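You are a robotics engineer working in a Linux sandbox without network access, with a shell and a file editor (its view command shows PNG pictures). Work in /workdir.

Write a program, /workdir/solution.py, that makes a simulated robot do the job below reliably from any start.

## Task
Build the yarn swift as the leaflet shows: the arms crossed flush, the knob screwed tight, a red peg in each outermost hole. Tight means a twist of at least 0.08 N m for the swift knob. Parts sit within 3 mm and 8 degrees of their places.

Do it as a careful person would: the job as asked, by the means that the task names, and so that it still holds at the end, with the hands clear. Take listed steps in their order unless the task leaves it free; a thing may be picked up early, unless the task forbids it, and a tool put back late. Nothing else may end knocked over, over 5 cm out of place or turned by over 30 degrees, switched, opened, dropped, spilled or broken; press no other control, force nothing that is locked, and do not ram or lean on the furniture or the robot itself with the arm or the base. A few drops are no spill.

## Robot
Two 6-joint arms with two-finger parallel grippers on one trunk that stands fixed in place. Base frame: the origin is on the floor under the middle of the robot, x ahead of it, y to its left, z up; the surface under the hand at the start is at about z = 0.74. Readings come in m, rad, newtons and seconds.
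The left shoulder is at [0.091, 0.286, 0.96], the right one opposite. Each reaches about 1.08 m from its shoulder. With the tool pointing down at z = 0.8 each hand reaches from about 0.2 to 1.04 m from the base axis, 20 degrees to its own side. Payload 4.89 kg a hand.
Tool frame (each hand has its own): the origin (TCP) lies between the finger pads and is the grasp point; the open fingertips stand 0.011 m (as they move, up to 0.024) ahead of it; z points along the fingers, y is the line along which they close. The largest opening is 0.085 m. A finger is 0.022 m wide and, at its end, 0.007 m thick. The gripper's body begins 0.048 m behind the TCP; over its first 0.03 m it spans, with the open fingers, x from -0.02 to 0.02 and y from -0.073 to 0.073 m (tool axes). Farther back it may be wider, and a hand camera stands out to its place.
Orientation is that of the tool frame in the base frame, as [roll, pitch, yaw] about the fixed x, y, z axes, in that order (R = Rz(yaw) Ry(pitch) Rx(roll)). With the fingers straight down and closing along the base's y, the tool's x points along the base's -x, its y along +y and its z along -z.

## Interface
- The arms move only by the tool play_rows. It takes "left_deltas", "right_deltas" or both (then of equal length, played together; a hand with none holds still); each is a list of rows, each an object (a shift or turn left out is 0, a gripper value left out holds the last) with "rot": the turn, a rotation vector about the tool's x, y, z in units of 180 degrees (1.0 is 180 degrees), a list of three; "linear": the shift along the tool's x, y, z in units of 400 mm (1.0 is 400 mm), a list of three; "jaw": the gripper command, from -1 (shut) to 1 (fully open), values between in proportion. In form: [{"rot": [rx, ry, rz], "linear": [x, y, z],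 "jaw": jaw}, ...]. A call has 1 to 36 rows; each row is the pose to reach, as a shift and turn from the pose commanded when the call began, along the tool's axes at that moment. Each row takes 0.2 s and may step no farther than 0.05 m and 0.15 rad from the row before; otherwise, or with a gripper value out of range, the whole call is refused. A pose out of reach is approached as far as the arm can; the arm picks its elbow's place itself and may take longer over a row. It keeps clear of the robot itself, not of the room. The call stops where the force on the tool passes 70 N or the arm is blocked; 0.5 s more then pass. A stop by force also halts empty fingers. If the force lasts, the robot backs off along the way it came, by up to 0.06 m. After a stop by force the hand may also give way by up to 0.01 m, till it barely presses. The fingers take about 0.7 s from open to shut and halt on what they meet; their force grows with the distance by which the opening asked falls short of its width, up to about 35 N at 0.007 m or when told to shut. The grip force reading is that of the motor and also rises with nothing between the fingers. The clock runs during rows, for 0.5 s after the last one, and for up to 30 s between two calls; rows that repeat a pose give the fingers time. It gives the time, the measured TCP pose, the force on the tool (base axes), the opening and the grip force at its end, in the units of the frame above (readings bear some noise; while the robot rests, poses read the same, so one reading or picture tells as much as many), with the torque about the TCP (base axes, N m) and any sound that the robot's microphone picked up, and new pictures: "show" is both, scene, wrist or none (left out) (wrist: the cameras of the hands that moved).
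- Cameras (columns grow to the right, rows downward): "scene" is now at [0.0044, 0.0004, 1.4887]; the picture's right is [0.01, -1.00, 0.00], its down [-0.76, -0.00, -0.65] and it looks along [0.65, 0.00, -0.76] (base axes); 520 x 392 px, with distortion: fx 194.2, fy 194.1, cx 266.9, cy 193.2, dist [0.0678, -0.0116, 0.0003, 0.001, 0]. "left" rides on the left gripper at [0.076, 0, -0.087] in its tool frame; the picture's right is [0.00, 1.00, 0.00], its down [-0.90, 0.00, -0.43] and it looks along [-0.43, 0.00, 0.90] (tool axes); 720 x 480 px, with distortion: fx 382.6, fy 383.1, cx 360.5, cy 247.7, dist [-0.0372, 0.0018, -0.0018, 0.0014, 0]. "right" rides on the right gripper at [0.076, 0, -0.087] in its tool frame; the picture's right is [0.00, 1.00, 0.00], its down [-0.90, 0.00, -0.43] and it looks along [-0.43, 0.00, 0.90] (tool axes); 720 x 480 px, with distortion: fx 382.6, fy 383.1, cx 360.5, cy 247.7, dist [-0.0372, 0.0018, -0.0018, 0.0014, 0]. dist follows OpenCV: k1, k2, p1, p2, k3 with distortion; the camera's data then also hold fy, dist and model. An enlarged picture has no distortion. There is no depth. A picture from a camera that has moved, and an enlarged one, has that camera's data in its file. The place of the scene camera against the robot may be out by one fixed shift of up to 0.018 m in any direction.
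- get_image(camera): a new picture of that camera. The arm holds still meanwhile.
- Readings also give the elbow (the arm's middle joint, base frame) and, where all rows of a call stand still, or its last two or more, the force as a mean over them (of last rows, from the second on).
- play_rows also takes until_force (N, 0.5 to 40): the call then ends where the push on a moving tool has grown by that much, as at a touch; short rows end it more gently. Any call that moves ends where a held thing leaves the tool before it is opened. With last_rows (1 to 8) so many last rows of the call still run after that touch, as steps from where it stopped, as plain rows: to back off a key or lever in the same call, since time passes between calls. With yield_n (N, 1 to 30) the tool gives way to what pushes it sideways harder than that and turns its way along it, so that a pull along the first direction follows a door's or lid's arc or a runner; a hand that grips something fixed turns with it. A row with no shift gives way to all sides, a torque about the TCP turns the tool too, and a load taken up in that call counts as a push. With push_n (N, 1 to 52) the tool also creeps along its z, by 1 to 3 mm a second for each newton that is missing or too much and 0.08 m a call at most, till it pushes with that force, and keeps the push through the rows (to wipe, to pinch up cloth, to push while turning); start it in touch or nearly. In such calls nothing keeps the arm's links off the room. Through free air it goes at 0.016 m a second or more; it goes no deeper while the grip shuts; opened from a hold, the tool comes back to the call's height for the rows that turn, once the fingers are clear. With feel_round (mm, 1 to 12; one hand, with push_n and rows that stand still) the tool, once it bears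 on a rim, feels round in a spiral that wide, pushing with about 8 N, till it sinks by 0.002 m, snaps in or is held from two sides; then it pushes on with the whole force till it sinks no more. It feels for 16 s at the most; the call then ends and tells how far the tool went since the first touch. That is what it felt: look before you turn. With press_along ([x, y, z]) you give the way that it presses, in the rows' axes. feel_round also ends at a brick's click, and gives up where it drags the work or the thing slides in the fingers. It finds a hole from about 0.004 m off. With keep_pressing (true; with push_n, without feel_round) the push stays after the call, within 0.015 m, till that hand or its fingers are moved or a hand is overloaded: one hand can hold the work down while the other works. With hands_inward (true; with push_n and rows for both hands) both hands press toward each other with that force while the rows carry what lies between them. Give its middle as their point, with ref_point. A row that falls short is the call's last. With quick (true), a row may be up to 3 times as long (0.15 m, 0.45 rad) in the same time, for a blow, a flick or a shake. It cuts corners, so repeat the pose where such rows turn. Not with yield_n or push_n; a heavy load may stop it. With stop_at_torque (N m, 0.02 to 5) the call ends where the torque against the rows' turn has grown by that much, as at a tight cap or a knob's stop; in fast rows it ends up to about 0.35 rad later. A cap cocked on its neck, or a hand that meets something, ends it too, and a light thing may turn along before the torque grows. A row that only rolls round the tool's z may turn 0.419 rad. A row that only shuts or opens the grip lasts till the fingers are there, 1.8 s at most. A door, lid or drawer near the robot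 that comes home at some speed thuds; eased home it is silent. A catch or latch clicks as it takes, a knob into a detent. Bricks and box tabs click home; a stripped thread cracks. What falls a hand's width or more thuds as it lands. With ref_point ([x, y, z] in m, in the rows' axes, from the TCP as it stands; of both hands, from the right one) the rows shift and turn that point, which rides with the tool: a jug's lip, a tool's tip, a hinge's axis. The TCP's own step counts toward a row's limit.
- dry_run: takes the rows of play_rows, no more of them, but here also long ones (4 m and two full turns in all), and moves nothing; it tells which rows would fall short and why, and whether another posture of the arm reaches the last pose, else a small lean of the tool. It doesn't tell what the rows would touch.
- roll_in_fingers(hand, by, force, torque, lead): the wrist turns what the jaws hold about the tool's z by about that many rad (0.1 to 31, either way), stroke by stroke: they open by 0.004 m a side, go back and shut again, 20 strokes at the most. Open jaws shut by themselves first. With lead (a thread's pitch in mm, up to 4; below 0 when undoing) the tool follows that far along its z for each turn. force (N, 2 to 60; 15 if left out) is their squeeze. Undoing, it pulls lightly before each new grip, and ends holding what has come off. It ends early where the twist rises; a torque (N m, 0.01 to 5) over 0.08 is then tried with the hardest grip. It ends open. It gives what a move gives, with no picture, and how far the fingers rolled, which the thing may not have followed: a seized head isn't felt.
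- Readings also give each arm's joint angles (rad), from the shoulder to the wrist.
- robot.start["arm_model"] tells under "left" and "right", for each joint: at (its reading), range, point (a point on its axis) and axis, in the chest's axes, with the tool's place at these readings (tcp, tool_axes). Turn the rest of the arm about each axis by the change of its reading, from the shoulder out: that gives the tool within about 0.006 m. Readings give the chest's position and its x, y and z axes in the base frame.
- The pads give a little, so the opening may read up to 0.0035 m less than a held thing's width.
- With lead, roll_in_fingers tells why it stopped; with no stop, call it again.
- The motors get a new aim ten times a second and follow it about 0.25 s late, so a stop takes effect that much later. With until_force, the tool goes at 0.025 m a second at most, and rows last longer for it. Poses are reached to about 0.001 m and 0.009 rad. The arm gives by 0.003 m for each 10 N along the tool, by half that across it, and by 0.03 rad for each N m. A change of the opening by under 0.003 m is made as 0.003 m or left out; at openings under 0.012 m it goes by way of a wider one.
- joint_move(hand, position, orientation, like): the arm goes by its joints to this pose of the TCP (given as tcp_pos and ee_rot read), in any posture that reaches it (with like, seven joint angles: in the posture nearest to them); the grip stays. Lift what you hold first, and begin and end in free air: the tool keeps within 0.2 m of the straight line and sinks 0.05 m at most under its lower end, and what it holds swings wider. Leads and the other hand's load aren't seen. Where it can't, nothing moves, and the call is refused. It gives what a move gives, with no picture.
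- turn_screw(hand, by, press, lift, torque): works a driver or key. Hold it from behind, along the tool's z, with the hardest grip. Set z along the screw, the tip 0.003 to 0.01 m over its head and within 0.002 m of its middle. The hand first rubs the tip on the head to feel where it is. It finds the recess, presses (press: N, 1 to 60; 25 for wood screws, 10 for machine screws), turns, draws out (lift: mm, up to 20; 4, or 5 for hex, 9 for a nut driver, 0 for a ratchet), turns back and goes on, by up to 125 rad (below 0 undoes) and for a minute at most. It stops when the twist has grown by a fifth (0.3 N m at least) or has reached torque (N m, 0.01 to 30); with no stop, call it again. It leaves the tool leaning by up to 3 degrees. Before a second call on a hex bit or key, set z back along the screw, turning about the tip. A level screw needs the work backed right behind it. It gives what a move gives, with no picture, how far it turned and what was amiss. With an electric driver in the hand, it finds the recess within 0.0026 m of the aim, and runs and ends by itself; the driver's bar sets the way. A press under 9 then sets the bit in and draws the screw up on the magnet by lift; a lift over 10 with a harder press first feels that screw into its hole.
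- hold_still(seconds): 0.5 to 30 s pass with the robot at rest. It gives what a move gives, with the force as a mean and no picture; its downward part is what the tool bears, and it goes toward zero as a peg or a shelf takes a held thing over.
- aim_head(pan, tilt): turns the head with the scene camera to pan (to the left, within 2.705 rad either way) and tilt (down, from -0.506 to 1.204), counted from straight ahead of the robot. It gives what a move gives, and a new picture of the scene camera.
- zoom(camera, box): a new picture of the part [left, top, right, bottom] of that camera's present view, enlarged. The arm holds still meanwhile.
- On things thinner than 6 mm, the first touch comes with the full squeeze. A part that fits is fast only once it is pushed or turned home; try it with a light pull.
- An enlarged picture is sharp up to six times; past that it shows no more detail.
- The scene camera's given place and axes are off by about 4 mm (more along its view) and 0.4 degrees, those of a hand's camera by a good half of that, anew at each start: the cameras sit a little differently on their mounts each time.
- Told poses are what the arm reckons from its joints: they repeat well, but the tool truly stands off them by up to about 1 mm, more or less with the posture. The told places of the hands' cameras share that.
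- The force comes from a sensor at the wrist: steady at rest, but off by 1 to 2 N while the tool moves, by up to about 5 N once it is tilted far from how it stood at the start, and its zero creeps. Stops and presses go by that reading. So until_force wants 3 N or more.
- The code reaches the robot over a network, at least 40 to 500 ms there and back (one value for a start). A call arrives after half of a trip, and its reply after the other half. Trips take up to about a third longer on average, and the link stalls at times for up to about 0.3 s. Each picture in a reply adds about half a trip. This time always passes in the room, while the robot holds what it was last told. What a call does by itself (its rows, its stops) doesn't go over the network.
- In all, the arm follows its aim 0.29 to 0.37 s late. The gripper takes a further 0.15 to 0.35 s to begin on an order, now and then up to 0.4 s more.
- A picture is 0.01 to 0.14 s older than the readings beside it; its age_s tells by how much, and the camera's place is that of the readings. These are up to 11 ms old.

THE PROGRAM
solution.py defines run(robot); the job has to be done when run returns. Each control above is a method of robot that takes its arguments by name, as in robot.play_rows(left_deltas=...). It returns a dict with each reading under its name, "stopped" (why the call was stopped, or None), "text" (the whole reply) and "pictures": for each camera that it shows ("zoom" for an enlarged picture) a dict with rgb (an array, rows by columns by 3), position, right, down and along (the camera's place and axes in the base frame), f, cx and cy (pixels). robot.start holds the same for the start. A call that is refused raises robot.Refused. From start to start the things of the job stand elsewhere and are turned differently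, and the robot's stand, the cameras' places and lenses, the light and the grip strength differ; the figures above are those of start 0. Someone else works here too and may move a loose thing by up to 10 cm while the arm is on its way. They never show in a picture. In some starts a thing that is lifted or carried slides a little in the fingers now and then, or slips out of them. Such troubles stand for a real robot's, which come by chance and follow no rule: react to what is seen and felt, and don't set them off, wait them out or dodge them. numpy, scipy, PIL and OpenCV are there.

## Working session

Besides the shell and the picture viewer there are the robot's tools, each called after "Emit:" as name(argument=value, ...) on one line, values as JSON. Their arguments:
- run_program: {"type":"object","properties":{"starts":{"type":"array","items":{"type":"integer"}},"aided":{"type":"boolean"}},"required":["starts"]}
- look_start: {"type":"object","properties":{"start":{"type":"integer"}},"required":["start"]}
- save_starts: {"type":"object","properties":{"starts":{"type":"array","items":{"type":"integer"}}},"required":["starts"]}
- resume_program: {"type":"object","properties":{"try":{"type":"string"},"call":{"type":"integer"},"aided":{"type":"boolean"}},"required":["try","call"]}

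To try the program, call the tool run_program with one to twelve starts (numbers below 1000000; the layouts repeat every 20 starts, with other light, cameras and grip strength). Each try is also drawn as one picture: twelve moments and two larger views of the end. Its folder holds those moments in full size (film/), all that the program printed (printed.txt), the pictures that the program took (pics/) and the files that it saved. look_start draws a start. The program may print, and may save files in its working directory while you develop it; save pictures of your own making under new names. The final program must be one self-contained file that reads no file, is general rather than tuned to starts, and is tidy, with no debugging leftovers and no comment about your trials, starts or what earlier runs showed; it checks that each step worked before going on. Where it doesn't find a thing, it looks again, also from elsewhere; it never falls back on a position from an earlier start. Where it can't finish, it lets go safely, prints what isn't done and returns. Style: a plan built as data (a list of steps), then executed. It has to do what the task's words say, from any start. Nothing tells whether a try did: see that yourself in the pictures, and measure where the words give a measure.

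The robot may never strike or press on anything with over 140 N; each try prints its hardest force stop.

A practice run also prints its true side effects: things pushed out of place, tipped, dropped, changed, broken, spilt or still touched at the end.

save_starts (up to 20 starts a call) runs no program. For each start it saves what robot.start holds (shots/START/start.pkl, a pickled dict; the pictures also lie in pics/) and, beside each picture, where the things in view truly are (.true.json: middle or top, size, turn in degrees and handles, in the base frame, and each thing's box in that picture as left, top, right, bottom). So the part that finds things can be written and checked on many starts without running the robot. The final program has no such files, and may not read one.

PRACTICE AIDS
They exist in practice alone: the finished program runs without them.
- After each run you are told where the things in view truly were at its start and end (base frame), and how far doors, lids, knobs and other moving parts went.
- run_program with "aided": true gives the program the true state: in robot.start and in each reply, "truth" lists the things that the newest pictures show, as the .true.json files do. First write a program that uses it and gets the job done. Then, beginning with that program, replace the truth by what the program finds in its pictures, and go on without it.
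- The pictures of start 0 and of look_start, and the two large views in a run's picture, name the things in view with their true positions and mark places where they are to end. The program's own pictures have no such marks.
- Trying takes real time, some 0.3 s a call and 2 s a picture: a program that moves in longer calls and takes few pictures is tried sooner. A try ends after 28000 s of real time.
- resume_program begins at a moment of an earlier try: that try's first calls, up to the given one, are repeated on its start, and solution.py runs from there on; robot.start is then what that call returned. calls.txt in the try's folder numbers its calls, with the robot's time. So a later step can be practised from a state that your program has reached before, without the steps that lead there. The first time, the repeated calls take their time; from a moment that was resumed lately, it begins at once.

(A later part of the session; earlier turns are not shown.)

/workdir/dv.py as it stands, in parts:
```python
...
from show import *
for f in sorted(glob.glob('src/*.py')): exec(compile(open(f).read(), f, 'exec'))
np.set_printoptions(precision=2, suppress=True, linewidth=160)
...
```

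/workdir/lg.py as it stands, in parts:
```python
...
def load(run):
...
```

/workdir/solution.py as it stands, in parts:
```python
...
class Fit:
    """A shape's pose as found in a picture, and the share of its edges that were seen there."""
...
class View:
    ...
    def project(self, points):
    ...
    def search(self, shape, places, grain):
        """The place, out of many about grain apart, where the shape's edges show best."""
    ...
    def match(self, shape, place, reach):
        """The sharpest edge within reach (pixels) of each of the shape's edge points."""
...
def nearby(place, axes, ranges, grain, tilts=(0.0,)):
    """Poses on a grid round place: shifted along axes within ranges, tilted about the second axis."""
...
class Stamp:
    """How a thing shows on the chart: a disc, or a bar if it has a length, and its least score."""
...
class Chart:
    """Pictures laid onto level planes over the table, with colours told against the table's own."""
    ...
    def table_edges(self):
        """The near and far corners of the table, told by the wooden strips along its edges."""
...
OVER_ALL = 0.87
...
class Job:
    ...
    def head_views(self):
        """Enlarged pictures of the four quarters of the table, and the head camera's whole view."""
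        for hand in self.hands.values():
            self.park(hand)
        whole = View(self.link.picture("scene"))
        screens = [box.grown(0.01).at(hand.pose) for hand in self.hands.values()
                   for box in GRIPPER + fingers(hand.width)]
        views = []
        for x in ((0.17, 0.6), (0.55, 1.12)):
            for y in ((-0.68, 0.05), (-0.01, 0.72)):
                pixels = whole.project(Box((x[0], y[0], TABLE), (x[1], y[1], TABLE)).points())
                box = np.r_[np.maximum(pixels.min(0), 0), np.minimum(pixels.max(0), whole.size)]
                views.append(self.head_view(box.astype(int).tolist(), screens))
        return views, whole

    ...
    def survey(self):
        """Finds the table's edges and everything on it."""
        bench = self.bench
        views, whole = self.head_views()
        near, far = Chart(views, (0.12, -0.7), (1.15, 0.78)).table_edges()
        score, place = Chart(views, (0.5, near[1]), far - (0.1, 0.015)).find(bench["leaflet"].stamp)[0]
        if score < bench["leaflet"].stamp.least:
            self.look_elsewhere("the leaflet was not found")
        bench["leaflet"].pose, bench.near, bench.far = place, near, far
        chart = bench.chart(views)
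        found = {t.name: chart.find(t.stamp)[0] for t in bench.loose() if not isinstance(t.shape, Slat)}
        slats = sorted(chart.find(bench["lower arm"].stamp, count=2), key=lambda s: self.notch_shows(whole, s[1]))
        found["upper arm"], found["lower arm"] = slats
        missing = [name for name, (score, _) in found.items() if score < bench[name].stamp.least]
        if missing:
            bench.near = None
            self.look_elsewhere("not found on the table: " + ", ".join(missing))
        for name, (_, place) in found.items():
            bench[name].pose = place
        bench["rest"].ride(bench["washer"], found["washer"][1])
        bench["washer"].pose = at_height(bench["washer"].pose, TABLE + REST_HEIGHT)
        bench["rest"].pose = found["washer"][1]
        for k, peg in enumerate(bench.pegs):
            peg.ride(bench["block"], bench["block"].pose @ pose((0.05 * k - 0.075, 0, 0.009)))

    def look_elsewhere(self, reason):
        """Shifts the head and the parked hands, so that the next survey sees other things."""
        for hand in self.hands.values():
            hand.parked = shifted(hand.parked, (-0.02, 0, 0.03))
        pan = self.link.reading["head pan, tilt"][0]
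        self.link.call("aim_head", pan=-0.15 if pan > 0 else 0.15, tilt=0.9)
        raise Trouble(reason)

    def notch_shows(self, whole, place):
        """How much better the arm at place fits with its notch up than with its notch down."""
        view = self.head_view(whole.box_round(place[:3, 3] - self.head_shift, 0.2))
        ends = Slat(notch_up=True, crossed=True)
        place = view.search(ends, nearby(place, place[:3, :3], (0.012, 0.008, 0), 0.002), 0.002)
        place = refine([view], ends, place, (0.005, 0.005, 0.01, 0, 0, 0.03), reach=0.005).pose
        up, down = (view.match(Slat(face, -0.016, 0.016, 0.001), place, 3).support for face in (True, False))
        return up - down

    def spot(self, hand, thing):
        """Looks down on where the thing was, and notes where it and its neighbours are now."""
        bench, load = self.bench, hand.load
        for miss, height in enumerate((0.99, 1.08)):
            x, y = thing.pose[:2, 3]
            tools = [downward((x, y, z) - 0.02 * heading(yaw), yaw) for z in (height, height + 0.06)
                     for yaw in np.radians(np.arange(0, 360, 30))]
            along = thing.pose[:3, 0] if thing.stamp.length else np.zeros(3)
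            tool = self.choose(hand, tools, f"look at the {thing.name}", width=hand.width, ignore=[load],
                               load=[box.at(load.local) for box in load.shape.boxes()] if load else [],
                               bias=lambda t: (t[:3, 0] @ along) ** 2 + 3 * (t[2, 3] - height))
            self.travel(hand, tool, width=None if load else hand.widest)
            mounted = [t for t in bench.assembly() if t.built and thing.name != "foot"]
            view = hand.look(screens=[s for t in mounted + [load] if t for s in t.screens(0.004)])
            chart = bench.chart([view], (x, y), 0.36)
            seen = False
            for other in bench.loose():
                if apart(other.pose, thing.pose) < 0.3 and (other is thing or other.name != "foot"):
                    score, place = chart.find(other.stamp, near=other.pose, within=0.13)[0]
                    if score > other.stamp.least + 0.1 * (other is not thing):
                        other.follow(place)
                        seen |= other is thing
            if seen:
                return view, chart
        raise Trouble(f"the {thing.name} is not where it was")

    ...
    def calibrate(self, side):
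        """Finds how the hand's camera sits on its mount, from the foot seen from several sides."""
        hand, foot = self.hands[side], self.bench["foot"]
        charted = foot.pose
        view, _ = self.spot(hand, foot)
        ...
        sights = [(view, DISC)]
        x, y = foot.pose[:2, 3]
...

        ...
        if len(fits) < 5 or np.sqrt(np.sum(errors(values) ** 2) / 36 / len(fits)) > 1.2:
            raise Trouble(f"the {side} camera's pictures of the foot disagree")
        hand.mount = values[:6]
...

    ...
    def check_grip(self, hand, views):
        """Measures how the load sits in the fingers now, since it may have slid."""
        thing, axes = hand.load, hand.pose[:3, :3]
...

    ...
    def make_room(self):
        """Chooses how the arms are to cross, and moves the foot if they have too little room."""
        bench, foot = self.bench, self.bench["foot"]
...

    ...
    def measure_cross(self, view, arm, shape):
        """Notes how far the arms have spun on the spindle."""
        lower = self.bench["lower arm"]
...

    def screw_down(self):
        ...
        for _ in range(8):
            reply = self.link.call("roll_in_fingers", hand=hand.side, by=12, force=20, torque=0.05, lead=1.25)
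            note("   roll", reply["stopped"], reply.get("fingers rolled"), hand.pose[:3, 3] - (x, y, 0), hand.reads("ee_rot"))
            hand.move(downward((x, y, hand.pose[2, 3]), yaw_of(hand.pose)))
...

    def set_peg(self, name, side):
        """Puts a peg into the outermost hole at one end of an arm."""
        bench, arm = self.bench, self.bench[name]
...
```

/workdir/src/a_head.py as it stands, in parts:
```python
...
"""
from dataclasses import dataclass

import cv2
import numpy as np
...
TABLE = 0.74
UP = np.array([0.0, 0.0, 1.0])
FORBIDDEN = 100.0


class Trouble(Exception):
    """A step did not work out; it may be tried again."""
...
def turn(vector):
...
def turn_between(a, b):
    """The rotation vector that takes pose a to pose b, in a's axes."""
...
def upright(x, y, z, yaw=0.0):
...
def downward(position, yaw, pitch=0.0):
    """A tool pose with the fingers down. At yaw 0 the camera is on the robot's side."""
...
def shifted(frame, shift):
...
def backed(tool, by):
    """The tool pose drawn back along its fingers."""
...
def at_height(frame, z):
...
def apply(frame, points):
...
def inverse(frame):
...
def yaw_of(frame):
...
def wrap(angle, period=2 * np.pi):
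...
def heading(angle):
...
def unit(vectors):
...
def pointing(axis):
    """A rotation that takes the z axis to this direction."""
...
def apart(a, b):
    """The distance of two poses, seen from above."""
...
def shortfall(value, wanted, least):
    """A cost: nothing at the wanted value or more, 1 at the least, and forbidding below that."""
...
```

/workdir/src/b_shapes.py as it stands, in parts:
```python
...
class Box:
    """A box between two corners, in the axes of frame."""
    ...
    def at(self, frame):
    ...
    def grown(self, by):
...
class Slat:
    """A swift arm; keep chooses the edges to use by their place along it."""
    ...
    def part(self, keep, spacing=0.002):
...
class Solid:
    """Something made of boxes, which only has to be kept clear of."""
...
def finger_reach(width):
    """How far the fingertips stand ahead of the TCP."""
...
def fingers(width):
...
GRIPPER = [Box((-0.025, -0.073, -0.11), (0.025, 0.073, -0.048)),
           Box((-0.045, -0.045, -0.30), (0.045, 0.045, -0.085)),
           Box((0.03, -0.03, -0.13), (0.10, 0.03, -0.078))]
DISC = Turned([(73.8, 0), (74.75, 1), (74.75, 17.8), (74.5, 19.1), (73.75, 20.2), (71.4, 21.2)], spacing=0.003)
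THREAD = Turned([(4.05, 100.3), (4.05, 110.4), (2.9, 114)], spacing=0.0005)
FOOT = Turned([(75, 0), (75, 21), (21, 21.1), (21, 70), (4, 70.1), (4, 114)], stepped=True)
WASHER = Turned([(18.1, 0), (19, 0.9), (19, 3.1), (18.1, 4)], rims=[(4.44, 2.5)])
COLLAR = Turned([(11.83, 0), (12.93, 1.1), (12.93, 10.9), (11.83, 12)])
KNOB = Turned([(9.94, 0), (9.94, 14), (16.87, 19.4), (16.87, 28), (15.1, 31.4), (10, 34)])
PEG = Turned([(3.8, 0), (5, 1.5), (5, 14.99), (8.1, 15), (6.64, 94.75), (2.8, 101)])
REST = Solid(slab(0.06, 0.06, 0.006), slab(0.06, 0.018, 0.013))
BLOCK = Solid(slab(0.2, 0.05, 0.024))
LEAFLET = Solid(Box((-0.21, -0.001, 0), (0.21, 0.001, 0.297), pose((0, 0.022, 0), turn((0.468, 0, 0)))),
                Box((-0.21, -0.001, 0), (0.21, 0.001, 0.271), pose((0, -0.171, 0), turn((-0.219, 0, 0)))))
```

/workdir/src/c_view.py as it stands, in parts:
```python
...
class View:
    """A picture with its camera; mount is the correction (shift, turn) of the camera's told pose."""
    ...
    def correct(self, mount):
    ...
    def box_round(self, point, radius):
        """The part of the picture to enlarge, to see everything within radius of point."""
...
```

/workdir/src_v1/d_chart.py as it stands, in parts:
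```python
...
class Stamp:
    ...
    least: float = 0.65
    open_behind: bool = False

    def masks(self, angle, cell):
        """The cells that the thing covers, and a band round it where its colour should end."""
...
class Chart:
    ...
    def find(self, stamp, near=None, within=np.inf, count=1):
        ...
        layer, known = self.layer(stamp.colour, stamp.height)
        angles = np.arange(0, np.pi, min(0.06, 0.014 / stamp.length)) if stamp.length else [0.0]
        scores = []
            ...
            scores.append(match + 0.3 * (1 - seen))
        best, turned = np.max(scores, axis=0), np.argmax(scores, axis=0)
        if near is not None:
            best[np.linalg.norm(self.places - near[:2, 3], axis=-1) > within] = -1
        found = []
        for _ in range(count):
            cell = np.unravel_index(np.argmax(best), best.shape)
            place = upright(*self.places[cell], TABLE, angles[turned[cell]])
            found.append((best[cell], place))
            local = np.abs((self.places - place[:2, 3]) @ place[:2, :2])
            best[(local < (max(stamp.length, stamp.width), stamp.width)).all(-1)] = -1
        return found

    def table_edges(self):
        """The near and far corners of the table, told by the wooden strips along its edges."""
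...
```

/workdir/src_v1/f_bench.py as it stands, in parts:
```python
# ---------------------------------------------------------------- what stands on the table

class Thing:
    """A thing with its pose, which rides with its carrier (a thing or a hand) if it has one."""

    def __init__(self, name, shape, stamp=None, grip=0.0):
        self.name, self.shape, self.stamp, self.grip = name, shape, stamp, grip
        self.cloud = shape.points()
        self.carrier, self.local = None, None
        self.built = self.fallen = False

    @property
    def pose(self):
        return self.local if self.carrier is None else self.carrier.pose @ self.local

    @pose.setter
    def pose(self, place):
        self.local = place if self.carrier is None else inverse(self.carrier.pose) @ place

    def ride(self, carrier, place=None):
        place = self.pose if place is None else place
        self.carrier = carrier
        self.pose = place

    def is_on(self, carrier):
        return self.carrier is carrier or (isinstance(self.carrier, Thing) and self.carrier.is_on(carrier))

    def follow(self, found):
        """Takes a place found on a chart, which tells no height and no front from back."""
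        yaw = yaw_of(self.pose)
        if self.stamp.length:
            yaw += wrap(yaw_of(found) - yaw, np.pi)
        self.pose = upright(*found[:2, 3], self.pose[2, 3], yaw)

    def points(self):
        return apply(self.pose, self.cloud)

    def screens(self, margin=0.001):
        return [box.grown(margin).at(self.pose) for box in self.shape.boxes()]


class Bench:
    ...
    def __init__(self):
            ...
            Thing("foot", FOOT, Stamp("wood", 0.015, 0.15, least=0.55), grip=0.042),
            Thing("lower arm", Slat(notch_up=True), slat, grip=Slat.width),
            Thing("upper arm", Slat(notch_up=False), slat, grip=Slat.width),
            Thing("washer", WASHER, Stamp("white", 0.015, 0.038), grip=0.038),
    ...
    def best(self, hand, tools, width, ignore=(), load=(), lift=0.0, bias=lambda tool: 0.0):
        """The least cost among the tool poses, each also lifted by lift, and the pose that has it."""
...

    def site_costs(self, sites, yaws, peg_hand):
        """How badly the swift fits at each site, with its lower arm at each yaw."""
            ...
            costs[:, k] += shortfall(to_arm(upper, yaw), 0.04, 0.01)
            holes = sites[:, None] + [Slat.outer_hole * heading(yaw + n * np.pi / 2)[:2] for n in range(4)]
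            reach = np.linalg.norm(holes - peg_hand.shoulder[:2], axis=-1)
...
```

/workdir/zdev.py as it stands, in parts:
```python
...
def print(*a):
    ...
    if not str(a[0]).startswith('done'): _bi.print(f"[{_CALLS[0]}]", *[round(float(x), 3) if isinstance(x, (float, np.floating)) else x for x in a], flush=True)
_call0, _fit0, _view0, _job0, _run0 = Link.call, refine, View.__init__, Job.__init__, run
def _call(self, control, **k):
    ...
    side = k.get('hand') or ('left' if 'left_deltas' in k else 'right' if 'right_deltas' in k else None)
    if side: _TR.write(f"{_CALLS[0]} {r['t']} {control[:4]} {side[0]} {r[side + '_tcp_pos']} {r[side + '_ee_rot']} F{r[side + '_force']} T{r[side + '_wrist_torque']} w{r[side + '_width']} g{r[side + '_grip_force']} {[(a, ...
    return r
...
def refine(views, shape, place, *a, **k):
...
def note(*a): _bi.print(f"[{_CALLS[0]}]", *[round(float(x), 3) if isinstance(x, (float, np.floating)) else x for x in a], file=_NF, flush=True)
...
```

View /workdir/pics/a.png

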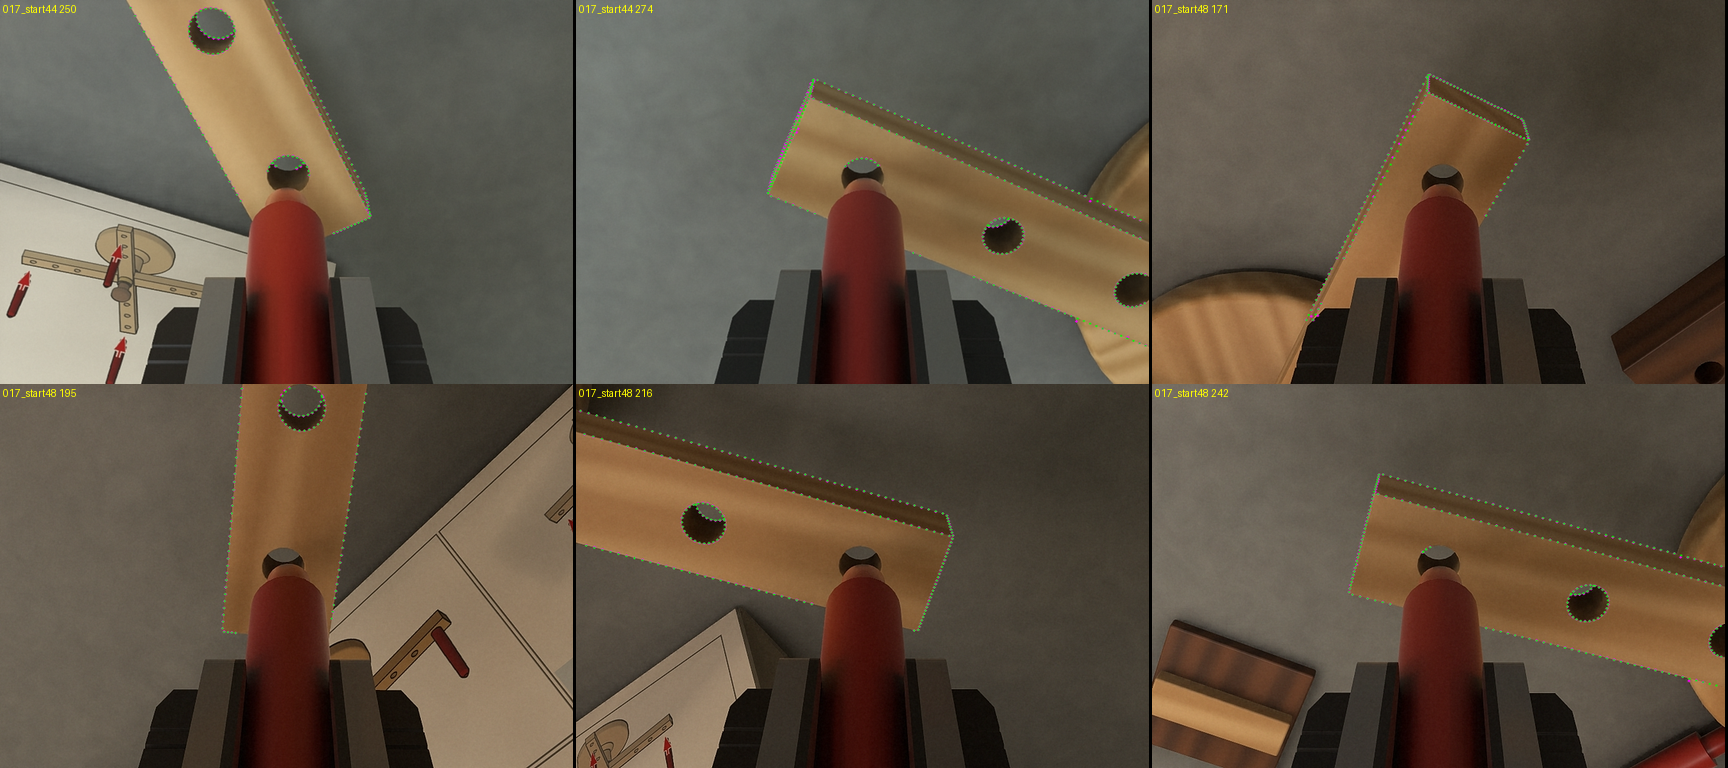

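```bash
cd /workdir; cat > ed.py <<'EOF'
def sub(path, old, new):
    s=open(path).read()
    assert s.count(old)==1, (path, s.count(old), old)
    open(path,'w').write(s.replace(old,new))
def between(path, a, b, new):
    s=open(path).read()
    i=s.index(a); j=s.index(b,i) if b else len(s)
    open(path,'w').write(s[:i]+new+s[j:])
EOF
python - <<'EOF'
from ed import *
d='src/d_chart.py'
sub(d,"    open_behind: bool = False\n","    open_behind: bool = False\n    angles: tuple = (0.0, np.pi)\n")
sub(d,"angles = np.arange(0, np.pi, min(","angles = np.arange(*stamp.angles, min(")
between(d,"        best, turned = np.max(scores","    def table_edges",'''        best, turned = np.max(scores, axis=0), np.argmax(scores, axis=0)
        distance = np.linalg.norm(self.places - near[:2, 3], axis=-1) if near is not None else 0.0
        liking = best - 0.5 * distance - 2.0 * (distance > within)
        found = []
        for _ in range(count):
            cell = np.unravel_index(np.argmax(liking), best.shape)
            place = upright(*self.places[cell], TABLE, angles[turned[cell]])
            found.append((best[cell], place))
            local = np.abs((self.places - place[:2, 3]) @ place[:2, :2])
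            liking[(local < (max(stamp.length, stamp.width), stamp.width)).all(-1)] = -2
        return found

''')
EOF
cat > src/e_hand.py <<'EOF'
# ---------------------------------------------------------------- the robot's hands

class Link:
    """The robot and its latest readings."""

    def __init__(self, robot):
        self.robot, self.reading = robot, dict(robot.start)

    def call(self, control, **arguments):
        try:
            reply = getattr(self.robot, control)(**arguments)
        except self.robot.Refused as refusal:
            raise Trouble(f"{control} was refused: {refusal}")
        self.reading.update(reply)
        return reply

    def picture(self, camera, box=None):
        if box is None:
            return self.call("get_image", camera=camera)["pictures"][camera]
        return self.call("zoom", camera=camera, box=box)["pictures"]["zoom"]


@dataclass
class Posture:
    """An arm's heading, the tool's twist from it, the reach to spare and the wrist's three joints."""
    bearing: float
    twist: float
    spare: float
    joints: np.ndarray


class Hand:
    """One arm with its gripper and its camera."""
    widest = 0.085

    def __init__(self, link, side):
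        self.link, self.side = link, side
        self.outward = 1 if side == "left" else -1
        start = link.robot.start
        self.shoulder = np.add(start["chest position"], start["arm_model"][side]["point"][0])
        self.parked = downward((0.36, 0.355 * self.outward - 0.025, 1.22), 0.0)
        self.lens = View(start["pictures"][side])
        self.lens_place = inverse(self.pose) @ self.lens.told
        self.mount = np.zeros(6)
        self.load = None

    def reads(self, name):
        return np.array(self.link.reading[f"{self.side}_{name}"], float)

    @property
    def pose(self):
        return pose(self.reads("tcp_pos"), Rotation.from_euler("xyz", self.reads("ee_rot")).as_matrix())

    @property
    def width(self):
        return float(self.reads("width"))

    def posture(self, tool):
        last = apply(tool, (0, 0, -0.242))
        x, y, _ = last - self.shoulder
        span = np.sqrt(max(x * x + y * y - 0.133 ** 2, 0))
        bearing = np.arctan2(y, x) + self.outward * np.arctan2(0.133, span)
        left = heading(bearing + np.pi / 2)
        ahead = unit(np.cross(tool[:3, 2], left))
        middle = last - 0.1 * ahead
        first = middle + 0.127 * self.outward * left
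        twist = np.arctan2(-ahead @ tool[:3, 1], -ahead @ tool[:3, 0])
        spare = min(0.817 - np.linalg.norm(first - self.shoulder), span - 0.15)
        return Posture(bearing, twist, spare, np.array([first, middle, last]))

    def path(self, start, end, pace=0.03):
        """Rows from start to end, eased at both ends; the wrist turns the way that it is free to."""
        yaws = [posture.bearing + posture.twist for posture in map(self.posture, (start, end))]
        leans = [upright(0, 0, 0, -yaw) @ p for yaw, p in zip(yaws, (start, end))]
        shift, spin, lean = end[:3, 3] - start[:3, 3], yaws[1] - yaws[0], turn_between(*leans)
        count = int(max(np.linalg.norm(shift) / pace, (abs(spin) + np.linalg.norm(lean)) / 0.09)) + 1
        shares = np.arange(1, count + 1) / count
        return [pose(start[:3, 3] + s * shift, turn((yaws[0] + s * spin) * UP) @ leans[0][:3, :3] @ turn(s * lean))
                for s in shares * shares * (3 - 2 * shares)]

    def play(self, poses, width=None, **options):
        """Plays the poses as rows. Tells why the call was stopped, if it was."""
        start = self.pose
        rows = [{"linear": (apply(inverse(start), p[:3, 3]) / 0.4).tolist(),
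                 "rot": (turn_between(start, p) / np.pi).tolist()} for p in poses]
        if width is not None:
            rows = [dict(row, jaw=float(np.clip(2 * width / self.widest - 1, -1, 1))) for row in rows]
        stopped = self.link.call("play_rows", **{f"{self.side}_deltas": rows}, **options)["stopped"]
        if self.load and (self.width < 0.4 * self.load.grip.width or "left the tool" in (stopped or "")):
            raise self.release().missed("slipped out of the fingers")
        return stopped

    def move(self, goal, width=None, pace=0.03):
        poses = self.path(self.pose, goal, pace)
        if len(poses) > 30:
            self.move(poses[len(poses) // 2], width, pace)
            return self.move(goal, width, pace)
        stopped = self.play(poses + poses[-1:], width)
        if stopped or np.linalg.norm(self.pose[:3, 3] - goal[:3, 3]) > 0.01:
            raise Trouble(f"the {self.side} hand fell short of its goal ({stopped or 'out of reach'})")

    def settle(self, goal, point):
        """Goes to goal, and then brings this point of the tool's frame to its place as exactly as it can."""
        self.move(goal, pace=0.015)
        for _ in range(3):
            off = apply(goal, point) - apply(self.pose, point)
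            if np.linalg.norm(off * (1, 1, 0.3)) < 0.0004:
                break
            self.move(shifted(self.pose, off))

    def rise(self, by):
        self.move(shifted(self.pose, by * UP), pace=0.015)

    def draw_back(self, by):
        self.move(backed(self.pose, by), pace=0.015)

    def feel(self, shift, force, step):
        """Shifts the tool slowly. Tells whether it was stopped by a touch on the way."""
        start = self.pose
        count = int(np.clip(np.ceil(np.linalg.norm(shift) / step), 1, 35))
        poses = [shifted(start, shift * k / count) for k in range(1, count + 1)]
        return self.play(poses + poses[-1:], until_force=force) is not None

    def feel_down(self, z, force, step):
        return self.feel((z - self.pose[2, 3]) * UP, force, step)

    def set_jaws(self, width):
        self.play([self.pose] * 3, width)

    def release(self):
        """Notes that the hand no longer has its load."""
        thing, self.load = self.load, None
        thing.ride(None)
        return thing

    def look(self, point=None, radius=None, screens=()):
        """A picture from the hand's camera: all of it, or the part within radius of point."""
        tool, box = self.pose, None
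        if point is not None:
            self.lens.told = tool @ self.lens_place
            self.lens.correct(self.mount)
            box = self.lens.box_round(point, radius)
        own = [finger.grown(0.001).at(tool) for finger in fingers(self.width)]
        return View(self.link.picture(self.side, box), self.mount, own + list(screens))


EOF
cat > t11.py <<'EOF'
from dv import *
s=pickle.load(open('shots/0/start.pkl','rb'))
class R: start=s
for side in ('left','right'):
    h=Hand(Link(R),side); p=h.posture(h.pose); print(p.bearing,p.twist,p.spare,p.joints-[0,0,.96], s[side+'_joint angles'])
    for yaw in (0.5,2,-2): 
        t=downward((.5,.1,.8),yaw); p=h.posture(t); print(wrap(p.bearing+p.twist-yaw))
EOF
mv src/g_job.py /tmp/g_job.py; mv src/h_plan.py /tmp/h_plan.py; python t11.py
```

```text
0.2282188277040733 -0.22781151993199766 0.2697638822754781 [[0.46 0.51 0.37]
 [0.49 0.38 0.37]
 [0.58 0.41 0.37]] [-0.23, 0.045, 0.0, 1.677, 1.721, 1.571, -0.23]
0.0
0.0
0.0
0.33949417017019934 -0.33890191423703536 0.23289343087443293 [[ 0.5  -0.26  0.35]
 [ 0.46 -0.14  0.35]
 [ 0.55 -0.11  0.35]] [0.337, 0.192, 0.0, 1.552, 1.744, 1.573, 0.339]
0.0
0.0
0.0
```

```bash
cd /workdir; python - <<'EOF'
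old=open('src/f_bench.py').read()
site=old[old.index("    def site_costs"):].replace("Slat.outer_hole","Slat.holes[-1]")
open('src/f_bench.py','w').write('''# ---------------------------------------------------------------- what stands on the table

@dataclass
class Grip:
    """Where a part is held: its width and height there, and how far the fingertips reach past that.

    Leans are the angles (degrees) between the tool and the part's axis with which it can be built in.
    """
    width: float
    height: float
    past: float
    leans: tuple = (0, 17, -17)


@dataclass
class Grasp:
    """A tool pose that grips a part as it lies; toil is what it leaves to do before building it in."""
    tool: np.ndarray
    width: float
    usable: bool
    toil: float


class Thing:
    """A thing with its pose, which rides with its carrier (a thing or a hand) if it has one."""

    def __init__(self, name, shape, colours, stamp=None, grip=None, spins=()):
        self.name, self.shape, self.colours, self.stamp, self.grip = name, shape, colours, stamp, grip
        self.spins = spins
        self.cloud = shape.points()
        self.carrier, self.local = None, None
        self.built = self.lost = self.strayed = False

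    @property
    def pose(self):
        return self.local if self.carrier is None else self.carrier.pose @ self.local

    @pose.setter
    def pose(self, place):
        self.local = place if self.carrier is None else inverse(self.carrier.pose) @ place

    @property
    def middle(self):
        return apply(self.pose, self.shape.height / 2 * UP)

    @property
    def close_up(self):
        """The radius of a picture in which the thing is measured."""
        return 0.085 if self.shape is FOOT else 0.06 if self.stamp.length else 0.035

    def ride(self, carrier, place=None):
        place = self.pose if place is None else place
        self.carrier = carrier
        self.pose = place

    def is_on(self, carrier):
        return self.carrier is carrier or (isinstance(self.carrier, Thing) and self.carrier.is_on(carrier))

    def follow(self, found):
        """Takes a place found on a chart, which tells no height and no front from back."""
        yaw = yaw_of(self.pose)
        if self.stamp.length:
            yaw += wrap(yaw_of(found) - yaw, np.pi)
        self.pose = upright(*found[:2, 3], self.pose[2, 3], yaw)

    def missed(self, how):
        """Notes that the thing has to be looked for afresh, and gives the trouble to raise."""
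        self.lost = self.strayed = True
        return Trouble(f"the {self.name} {how}")

    def points(self):
        return apply(self.pose, self.cloud)

    def screens(self, margin=0.001):
        return [box.grown(margin).at(self.pose) for box in self.shape.boxes()]

    def holds(self):
        """The frames (y the way of closing) in which the fingers can hold it, with width and toil."""
        grip = self.grip
        if isinstance(self.shape, Slat):
            for offset, spin, roll in product((0.034, -0.034, 0.06, -0.06, 0.1, -0.1), (0, np.pi), (0, 1, -1)):
                across = pose(grip.height * UP, turn((roll * np.pi / 2, 0, 0)))
                frame = across @ upright(0, 0, 0.007 * abs(roll), spin) @ pose((offset, 0, 0))
                yield frame, Slat.height if roll else Slat.width, 10 * abs(offset - 0.034) + abs(roll)
            return
        if self.carrier and not self.lost:
            spins = np.add.outer((0, np.pi), self.carrier.spins).ravel()
        else:
            spins = np.arctan2(self.pose[2, 1], self.pose[2, 0]) + np.radians(np.arange(0, 360, 15))
        for spin in spins:
            yield upright(0, 0, grip.height, spin), grip.width, 0.0

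    def grasps(self):
        """Every way to grip the thing as it lies that keeps the fingertips off what it lies on."""
        floor = max(self.points()[:, 2].min() - 0.0008, TABLE + 0.001)
        leans = {wrap(a + b, 360) for a in (0, 90, 180, 270) for b in (0, 17, -17, 35, -35, 45, -45)}
        for (frame, width, toil), lean in product(self.holds(), sorted(leans)):
            tool = self.pose @ frame @ downward((0, 0, 0), 0.0, np.radians(lean))
            slope, slant, steep = tool[2, 0], abs(tool[2, 1]), -tool[2, 2]
            if steep < np.cos(STEEPEST) or slant > 0.5:
                continue
            room = tool[2, 3] - floor - (width / 2 + 0.016) * slant
            from_corner = np.clip(room / (2 * abs(slope) + 1e-9), 0.004, 0.011)
            past = min(self.grip.past, (room - from_corner * abs(slope)) / steep)
            if past > 0.0005:
                shift = np.sign(slope) * (0.011 - from_corner), 0, past - finger_reach(width)
                usable = not toil and lean in self.grip.leans
                yield Grasp(tool @ pose(shift), width, usable, toil + 6 * self.left_to_turn(lean))

    def left_to_turn(self, lean):
        """The tilt (rad) that remains when the thing, held with this lean, is turned up as far as can be."""
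        if isinstance(self.shape, Slat):
            return 0.0 if abs(lean) <= 45 or lean == -135 else 1.5
        return max(np.radians(abs(lean)) - STEEPEST, 0.0)


class Bench:
    """The things on the table, and the room that they leave for the hands."""

    def __init__(self):
        bar, slat = Stamp("wood", 0.01, 0.03, Slat.length, least=0.6), Grip(Slat.width, 0.008, 0.0045)
        white_disc = Stamp("white", 0.015, 0.038)
        page_edge = Stamp("white", 0.0, 0.03, 0.42, least=0.5, open_behind=True, angles=(0.9, 2.25))
        self.things = {thing.name: thing for thing in [
            Thing("leaflet", LEAFLET, "", page_edge),
            Thing("foot", FOOT, "wood", Stamp("wood", 0.015, 0.15, least=0.55), Grip(0.042, 0.06, 0.01, (0,))),
            Thing("lower arm", Slat(notch_up=True), "wood", bar, slat),
            Thing("upper arm", Slat(notch_up=False), "wood", bar, slat),
            Thing("rest", REST, "wood, dark", white_disc, spins=(0, -0.2, 0.2)),
            Thing("washer", WASHER, "white", white_disc, Grip(0.038, 0.002, 0.0028)),
            Thing("collar", COLLAR, "brass", Stamp("brass", 0.008, 0.026, least=0.5), Grip(0.026, 0.006, 0.0035)),
            Thing("knob", KNOB, "dark", Stamp("dark", 0.022, 0.034, least=0.68), Grip(0.034, 0.0235, 0.009, (0,))),
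            Thing("block", BLOCK, "dark", Stamp("dark", 0.014, 0.052, 0.2, least=0.45), spins=(-0.45, 0.45)),
            *(Thing(f"{ordinal} peg", PEG, "red", Stamp("red", 0.008, 0.016, 0.09),
                    Grip(0.0157, 0.055, 0.0075, (0, 17, -17, -35, -45)))
              for ordinal in ("first", "second", "third", "fourth"))]}
        self.pegs = [thing for thing in self.things.values() if thing.shape is PEG]
        self["washer"].carrier, self["washer"].local = self["rest"], pose((0, 0, 0.013))
        for k, peg in enumerate(self.pegs):
            peg.carrier, peg.local = self["block"], pose((0.05 * k - 0.075, 0, 0.009))
        self.near = self.far = None

    def __getitem__(self, name):
        return self.things[name]

    def charted(self):
        """The things that stand on the table as they should, and so are known on charts by their stamps."""
        unknown = ["leaflet"] + ["rest"] * (self["washer"].carrier is not self["rest"])
        return [t for t in self.things.values() if not (t.carrier or t.strayed or t.name in unknown)]

    def assembly(self):
        return [t for t in self.things.values() if t.name == "foot" or t.built]

    def known(self, ignore=()):
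        return [t for t in self.things.values() if t not in ignore and (t.name == "foot" or not t.lost)]

    def cloud(self, ignore=()):
        return np.vstack([t.points() for t in self.known(ignore)])

    def chart(self, views, near=None, hidden=()):
        """A chart of the table, or of its part near a place, on which the hidden things do not count."""
        for view in views:
            view.screens += [box for t in [self["leaflet"], *hidden] for box in t.screens(0.007)]
        middle, span = ((0, 0), np.inf) if near is None else (np.clip(near[:2, 3], self.near, self.far), 0.36)
        return Chart(views, np.maximum(self.near + 0.015, np.subtract(middle, span)),
                     np.minimum(self.far - 0.015, np.add(middle, span)))

    def strain(self, hand, tool, width, cloud, load=(), wanted=0.02):
        """How badly the hand, with the boxes of its load, fits in at tool. Nothing is best."""
        posture = hand.posture(tool)
        wrist = [Box(joint - 0.05, joint + 0.05) for joint in posture.joints]
        body = wrist + [box.at(tool) for box in GRIPPER]
        boxes = body + [box.at(tool) for box in fingers(width) + list(load)]
        corners = np.vstack([box.points() for box in boxes])
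        close = cloud[((cloud > corners.min(0) - wanted) & (cloud < corners.max(0) + wanted)).all(1)]
        gap = min(box.distance(close) for box in boxes) if len(close) else wanted
        return float(shortfall(gap, wanted, 0.002)
                     + shortfall((self.far + 0.01 - corners[:, :2]).min(), 0.04, -0.01)
                     + shortfall(corners[:8 * len(body), 2].min() - TABLE, 0.02, 0.005)
                     + shortfall(posture.spare, 0.05, 0.005) + shortfall(-abs(posture.twist), -2.2, -2.9))

    def best(self, hand, tools, biases, width, ignore=(), load=(), way=0.0):
        """The least cost among tool poses that are come to from way behind, and the index of its pose."""
        cloud = self.cloud(ignore)
        biases = np.add(biases, [0.05 * hand.posture(tool).twist ** 2 for tool in tools])
        least, index = np.inf, None
        for k in np.argsort(biases)[:600]:
            if biases[k] >= least:
                break
            poses = [backed(tools[k], back) for back in np.arange(0, way + 0.001, 0.025)]
            poses += [shifted(tools[k], 0.025 * UP)] * (way > 0)
            cost = biases[k] + max(self.strain(hand, p, width, cloud, load) for p in poses)
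            if cost < least:
                least, index = cost, k
        return least, index

    def route(self, hand, goal, floor):
        """Waypoints to goal, between which nothing of the hand or its load is lower than floor."""
        start, width, load = hand.pose, hand.width, load_of(hand)
        cloud = self.cloud([t for t in self.things.values() if t.is_on(hand)])
        hang = max(tool[2, 3] - box.at(tool).points()[:, 2].min()
                   for tool in (start, goal) for box in fingers(width) + load)
        options = []
        for detour in (False, True):
            for level in floor + hang + np.array([0, 0.03, 0.06, 0.1, 0.16]):
                a, b = (at_height(p, max(p[2, 3], level)) for p in (start, goal))
                middle = np.r_[self.near[0] + 0.25, np.clip((a[1, 3] + b[1, 3]) / 2, -0.3, 0.25), max(a[2, 3], level)]
                stops = [a] + [pose(middle, p[:3, :3]) for p in (a, b) if detour] + [b, goal]
                poses = [p for ends in zip(stops, stops[1:-1]) for p in hand.path(*ends)]
                strains = [self.strain(hand, p, width, cloud, load, wanted=0.03) for p in poses]
                options.append((max(strains) + np.mean(strains) + 0.3 * detour + level - floor - hang, stops))
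                if max(strains) < 0.05:
                    break
            cost, stops = min(options, key=lambda option: option[0])
            if cost < 0.5:
                break
        if cost > FORBIDDEN:
            raise Trouble(f"there is no free way for the {hand.side} hand")
        return [p for before, p in zip([start] + stops, stops) if np.abs(p - before).max() > 1e-3]

    def crowding(self, thing, places):
        """How badly the thing would lie at each of these places, for being gripped there again."""
        axis = np.linspace(thing.cloud.min(0), thing.cloud.max(0), 13)
        points = np.array([apply(place, axis)[:, :2] for place in places])
        gaps = cKDTree(self.cloud([thing])[:, :2]).query(points)[0].min(1)
        to_edge = np.minimum(points - (self.near[0], -0.6), self.far - points).min((1, 2))
        return 3 * shortfall(gaps, 0.12, 0.015) + shortfall(to_edge, 0.12, 0.03)

'''+site.rstrip()+'''


def load_of(hand):
    """The boxes of what the hand holds, in the tool's frame."""
    return [box.at(hand.load.local) for box in hand.load.shape.boxes()] if hand.load else []


''')
from ed import *
sub('src/a_head.py',"from dataclasses import dataclass\n","from dataclasses import dataclass\nfrom itertools import product\n")
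sub('src/a_head.py',"FORBIDDEN = 100.0\n","""OVER_ALL = 0.87  # a height that clears the spindle and the pegs in their block
STEEPEST = 0.98  # the greatest tilt of a tool that works on the table
FORBIDDEN = 100.0  # the cost of what must not be done
""")
EOF
cat > src/g_mover.py <<'EOF'
# ---------------------------------------------------------------- getting about

class Mover:
    """Takes the hands about over the table, one at a time."""

    def __init__(self, robot):
        self.link = Link(robot)
        self.hands = {side: Hand(self.link, side) for side in ("left", "right")}
        self.bench = Bench()

    def travel(self, hand, goal, width=None, floor=OVER_ALL):
        """Takes the hand to goal by a free way, once the other hand is parked."""
        self.park(self.other(hand))
        for stop in self.bench.route(hand, goal, floor):
            hand.move(stop, width, pace=0.02 if hand.load else 0.03)

    def park(self, hand):
        if np.abs(hand.pose - hand.parked).max() < 0.02:
            return
        stops = [hand.parked] if self.bench.near is None else self.bench.route(hand, hand.parked, OVER_ALL)
        for stop in stops:
            hand.move(stop)

    def choose(self, hand, tools, biases, purpose, **options):
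        """The best of these tool poses."""
        cost, index = self.bench.best(hand, tools, biases, **options)
        if cost > FORBIDDEN:
            raise Trouble(f"the {hand.side} hand has no room to {purpose}")
        return tools[index]

    def other(self, hand):
        return self.hands["left" if hand.side == "right" else "right"]

    def hand_for(self, *places):
        """The hand that has these places within the easiest reach."""
        return min(self.hands.values(), key=lambda hand: sum(
            np.linalg.norm(place[:2, 3] - hand.shoulder[:2]) ** 4 for place in places))


EOF
cat > src/h_finder.py <<'EOF'
# ---------------------------------------------------------------- finding things

def measure(view, shape, place, play, slack, reach=0.0015):
    """A shape's exact pose in a picture; it is first looked for within slack of place, on its level."""
    grain = max(0.0008, slack / 12)
    place = search([view], shape, nearby(place, np.eye(3), (slack, slack, 0), grain), grain).pose
    return refine([view], shape, place, play, axes=np.eye(3), reach=reach)


def triangulated(sights, stamp):
    """The middle and, for a bar, the direction of what was charted from two sides."""
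    weights, eyes, normals = [0.01 * np.outer(UP, UP)], [TABLE * UP + stamp.height * UP], [0.05 * UP]
    for view, place in sights:
        ray = unit(place[:3, 3] + stamp.height * UP - view.eye)
        normal = unit(np.cross(ray, place[:3, 0]))
        across = np.eye(3) - np.outer(ray, ray)
        weights.append(np.outer(normal, normal) + 0.05 * across if stamp.length else across)
        eyes.append(view.eye)
        normals.append(normal)
    middle = np.linalg.solve(sum(weights), sum(w @ eye for w, eye in zip(weights, eyes)))
    return middle, np.linalg.svd(np.array(normals))[2][-1]


def attitudes(shape, along):
    """The rotations in which a part may have come to lie, and how far its charted middle may be off."""
    if isinstance(shape, Slat):
        flat = pointing(along) @ turn((0, -np.pi / 2, 0))
        return [flat @ turn((k * np.pi / 2, 0, 0)) for k in range(4)], (0.03, 0.006, 0.006)
    if shape is PEG:
        return [pointing(axis) for axis in (UP, along, -along)], (0.008, 0.008, 0.016)
    leaning = [heading(a) * np.cos(rise) + UP * np.sin(rise) for a in np.arange(0, 6.2, 0.35) for rise in (0, 0.35, 1.05)]
    return [pointing(axis) for axis in [UP, -UP] + leaning], (0.006, 0.006, 0.006)


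def resting_pose(thing, sights):
    """How the thing lies, from pictures taken from two sides and its place on their charts."""
    shape, views = thing.shape, [view for view, _ in sights]
    middle, along = triangulated(sights, thing.stamp)
    rotations, ranges = attitudes(shape, along)
    rough = [search(views, shape, nearby(pose(middle - r[:, 2] * shape.height / 2, r), r, ranges, 0.002), 0.002)
             for r in rotations]
    slat = isinstance(shape, Slat)
    play = (0.004, 0.004, 0.004) + ((0.2, 0.05, 0.05) if slat else (0.2, 0.2, 0))
    fits = [refine(views, shape, fit.pose, play, reach=0.004)
            for fit in rough[:1] + sorted(rough[1:], key=lambda fit: -fit.support)[:4]]
    fit = max(fits, key=lambda fit: fit.support)
    turned_over = fit.pose @ pose(shape.height * UP, turn((np.pi, 0, 0)))
    if slat:
        notch = shape.part(lambda x: np.abs(x) < 0.016, 0.001)
        fit.pose = max(fit.pose, turned_over, key=lambda p: sum(view.match(notch, p, 4).support for view in views))
    elif shape in (WASHER, COLLAR) and fit.pose[2, 2] < 0:
        fit.pose = turned_over
    if not slat and fit.pose[2, 2] > np.cos(0.08):
        fit.pose = upright(*fit.pose[:3, 3])
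    over_table = apply(fit.pose, thing.cloud)[:, 2].min() - TABLE
    return Fit(shifted(fit.pose, -over_table * UP) if over_table < 0.003 else fit.pose, fit.support)


class Finder(Mover):
    """Keeps the bench in step with what the cameras see."""

    def __init__(self, robot):
        super().__init__(robot)
        self.head_shift = None

    def head_view(self, box, screens=()):
        picture = self.link.picture("scene", box)
        shift = 0.0 if self.head_shift is None else self.head_shift
        return View(dict(picture, position=picture["position"] + shift), screens=screens)

    def head_views(self):
        """Enlarged pictures of the four quarters of the table, and the head camera's whole view."""
        for hand in self.hands.values():
            self.park(hand)
        whole = self.head_view(None)
        screens = [box.grown(0.01).at(hand.pose) for hand in self.hands.values()
                   for box in GRIPPER + fingers(hand.width) + load_of(hand)]
        views = []
        for x, y in product(((0.17, 0.6), (0.55, 1.12)), ((-0.68, 0.05), (-0.01, 0.72))):
            pixels = whole.project(Box((x[0], y[0], TABLE), (x[1], y[1], TABLE)).points())
            box = np.r_[np.maximum(pixels.min(0), 0), np.minimum(pixels.max(0), whole.size)]
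            views.append(self.head_view(box.astype(int).tolist(), screens))
        return views, whole

    def survey(self):
        """Finds the table's edges and everything on it."""
        bench = self.bench
        views, whole = self.head_views()
        near, far = Chart(views, (0.12, -0.7), (1.15, 0.78)).table_edges()
        score, place = Chart(views, (0.5, near[1]), far - (0.1, 0.015)).find(bench["leaflet"].stamp)[0]
        if score < bench["leaflet"].stamp.least:
            self.look_elsewhere("the leaflet was not found")
        bench["leaflet"].pose, bench.near, bench.far = place, near, far
        chart = bench.chart(views)
        found = {t.name: chart.find(t.stamp)[0] for t in bench.charted() if not isinstance(t.shape, Slat)}
        slats = chart.find(bench["lower arm"].stamp, count=2)
        found["upper arm"], found["lower arm"] = sorted(slats, key=lambda slat: self.notch_shows(whole, slat[1]))
        missing = [name for name, (score, _) in found.items() if score < bench[name].stamp.least]
        if missing:
            bench.near = None
            self.look_elsewhere("not found on the table: " + ", ".join(missing))
        for name, (_, place) in found.items():
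            bench[name].pose = place

    def look_elsewhere(self, reason):
        """Shifts the head and the parked hands, so that the next survey sees other things."""
        for hand in self.hands.values():
            hand.parked = shifted(hand.parked, (-0.02, 0, 0.03))
        pan = self.link.reading["head pan, tilt"][0]
        self.link.call("aim_head", pan=-0.15 if pan > 0 else 0.15, tilt=0.9)
        raise Trouble(reason)

    def notch_shows(self, whole, place):
        """How much better the arm at place fits with its notch up than with its notch down."""
        view = self.head_view(whole.box_round(place[:3, 3], 0.2))
        ends = Slat(True, lambda x: np.abs(x) > 0.016)
        place = measure(view, ends, place, (0.005, 0.005, 0.01, 0, 0, 0.03), 0.012, reach=0.005).pose
        up, down = (view.match(Slat(face, lambda x: np.abs(x) < 0.016, 0.001), place, 3) for face in (True, False))
        note("   notch", place[:2, 3], up.support, down.support)
        return up.support - down.support

    def look_down(self, hand, place, height, bias):
        """A picture of a place from a hand over it; bias tells how badly a heading of the hand would do."""
        stands = list(product((0.0, 0.06), (0.03, 0.13, 0.23), map(heading, np.radians(np.arange(0, 360, 30)))))
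        tools = [downward((*place[:2, 3], height + up) - back * way, np.arctan2(way[1], way[0])) for up, back, way in stands]
        tool = self.choose(hand, tools, [bias(way) + 3 * up + 8 * back for up, back, way in stands], "look",
                           width=hand.width, ignore=[hand.load], load=load_of(hand))
        self.travel(hand, tool, width=None if hand.load else hand.widest)
        return hand.look(screens=hand.load.screens(0.004) if hand.load else ())

    def take_note(self, chart, near, wanted=None):
        """Follows the things near a place to where the chart shows them. Tells how far each one seen is off."""
        offsets = {}
        for thing in dict.fromkeys(self.bench.charted() + [wanted] * bool(wanted)):
            if thing is wanted or (apart(thing.pose, near) < 0.3 and thing.name != "foot"):
                score, place = chart.find(thing.stamp, near=thing.pose, within=0.13)[0]
                if score > thing.stamp.least + 0.1 * (thing is not wanted):
                    offsets[thing] = (place[:3, 3] - thing.pose[:3, 3]) * (1, 1, 0)
                    thing.follow(place)
        return offsets

    def spot(self, hand, thing):
        """Looks down on where an upright thing was, and notes where it and its neighbours are now."""
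        bench = self.bench
        along = thing.pose[:3, 0] * bool(thing.stamp.length)
        for miss, height in enumerate((0.99, 1.08, 1.02)):
            if miss == 2:
                alike = [t for t in bench.known([thing] + bench.assembly()) if thing.stamp.colour in t.colours]
                score, place = bench.chart(self.head_views()[0], hidden=alike).find(thing.stamp)[0]
                if score < thing.stamp.least:
                    break
                thing.follow(place)
            view = self.look_down(hand, thing.pose, height, lambda way: (way @ along) ** 2)
            mounted = [t for t in bench.assembly() if t.built and thing.name != "foot"]
            chart = bench.chart([view], thing.pose, mounted)
            offsets = self.take_note(chart, thing.pose, thing)
            if thing in offsets:
                self.align_head(offsets)
                return view, chart
        return None, None

    def align_head(self, offsets):
        """The first look from a hand tells by how much the head camera's charts are shifted."""
        bench = self.bench
        if self.head_shift is None:
            self.head_shift = shift = np.clip(np.median(list(offsets.values()), axis=0), -0.02, 0.02)
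            note("   head shift", shift * 1000, len(offsets))
            bench.near, bench.far = bench.near + shift[:2], bench.far + shift[:2]
            for thing in bench.charted() + [bench["leaflet"]]:
                if thing not in offsets:
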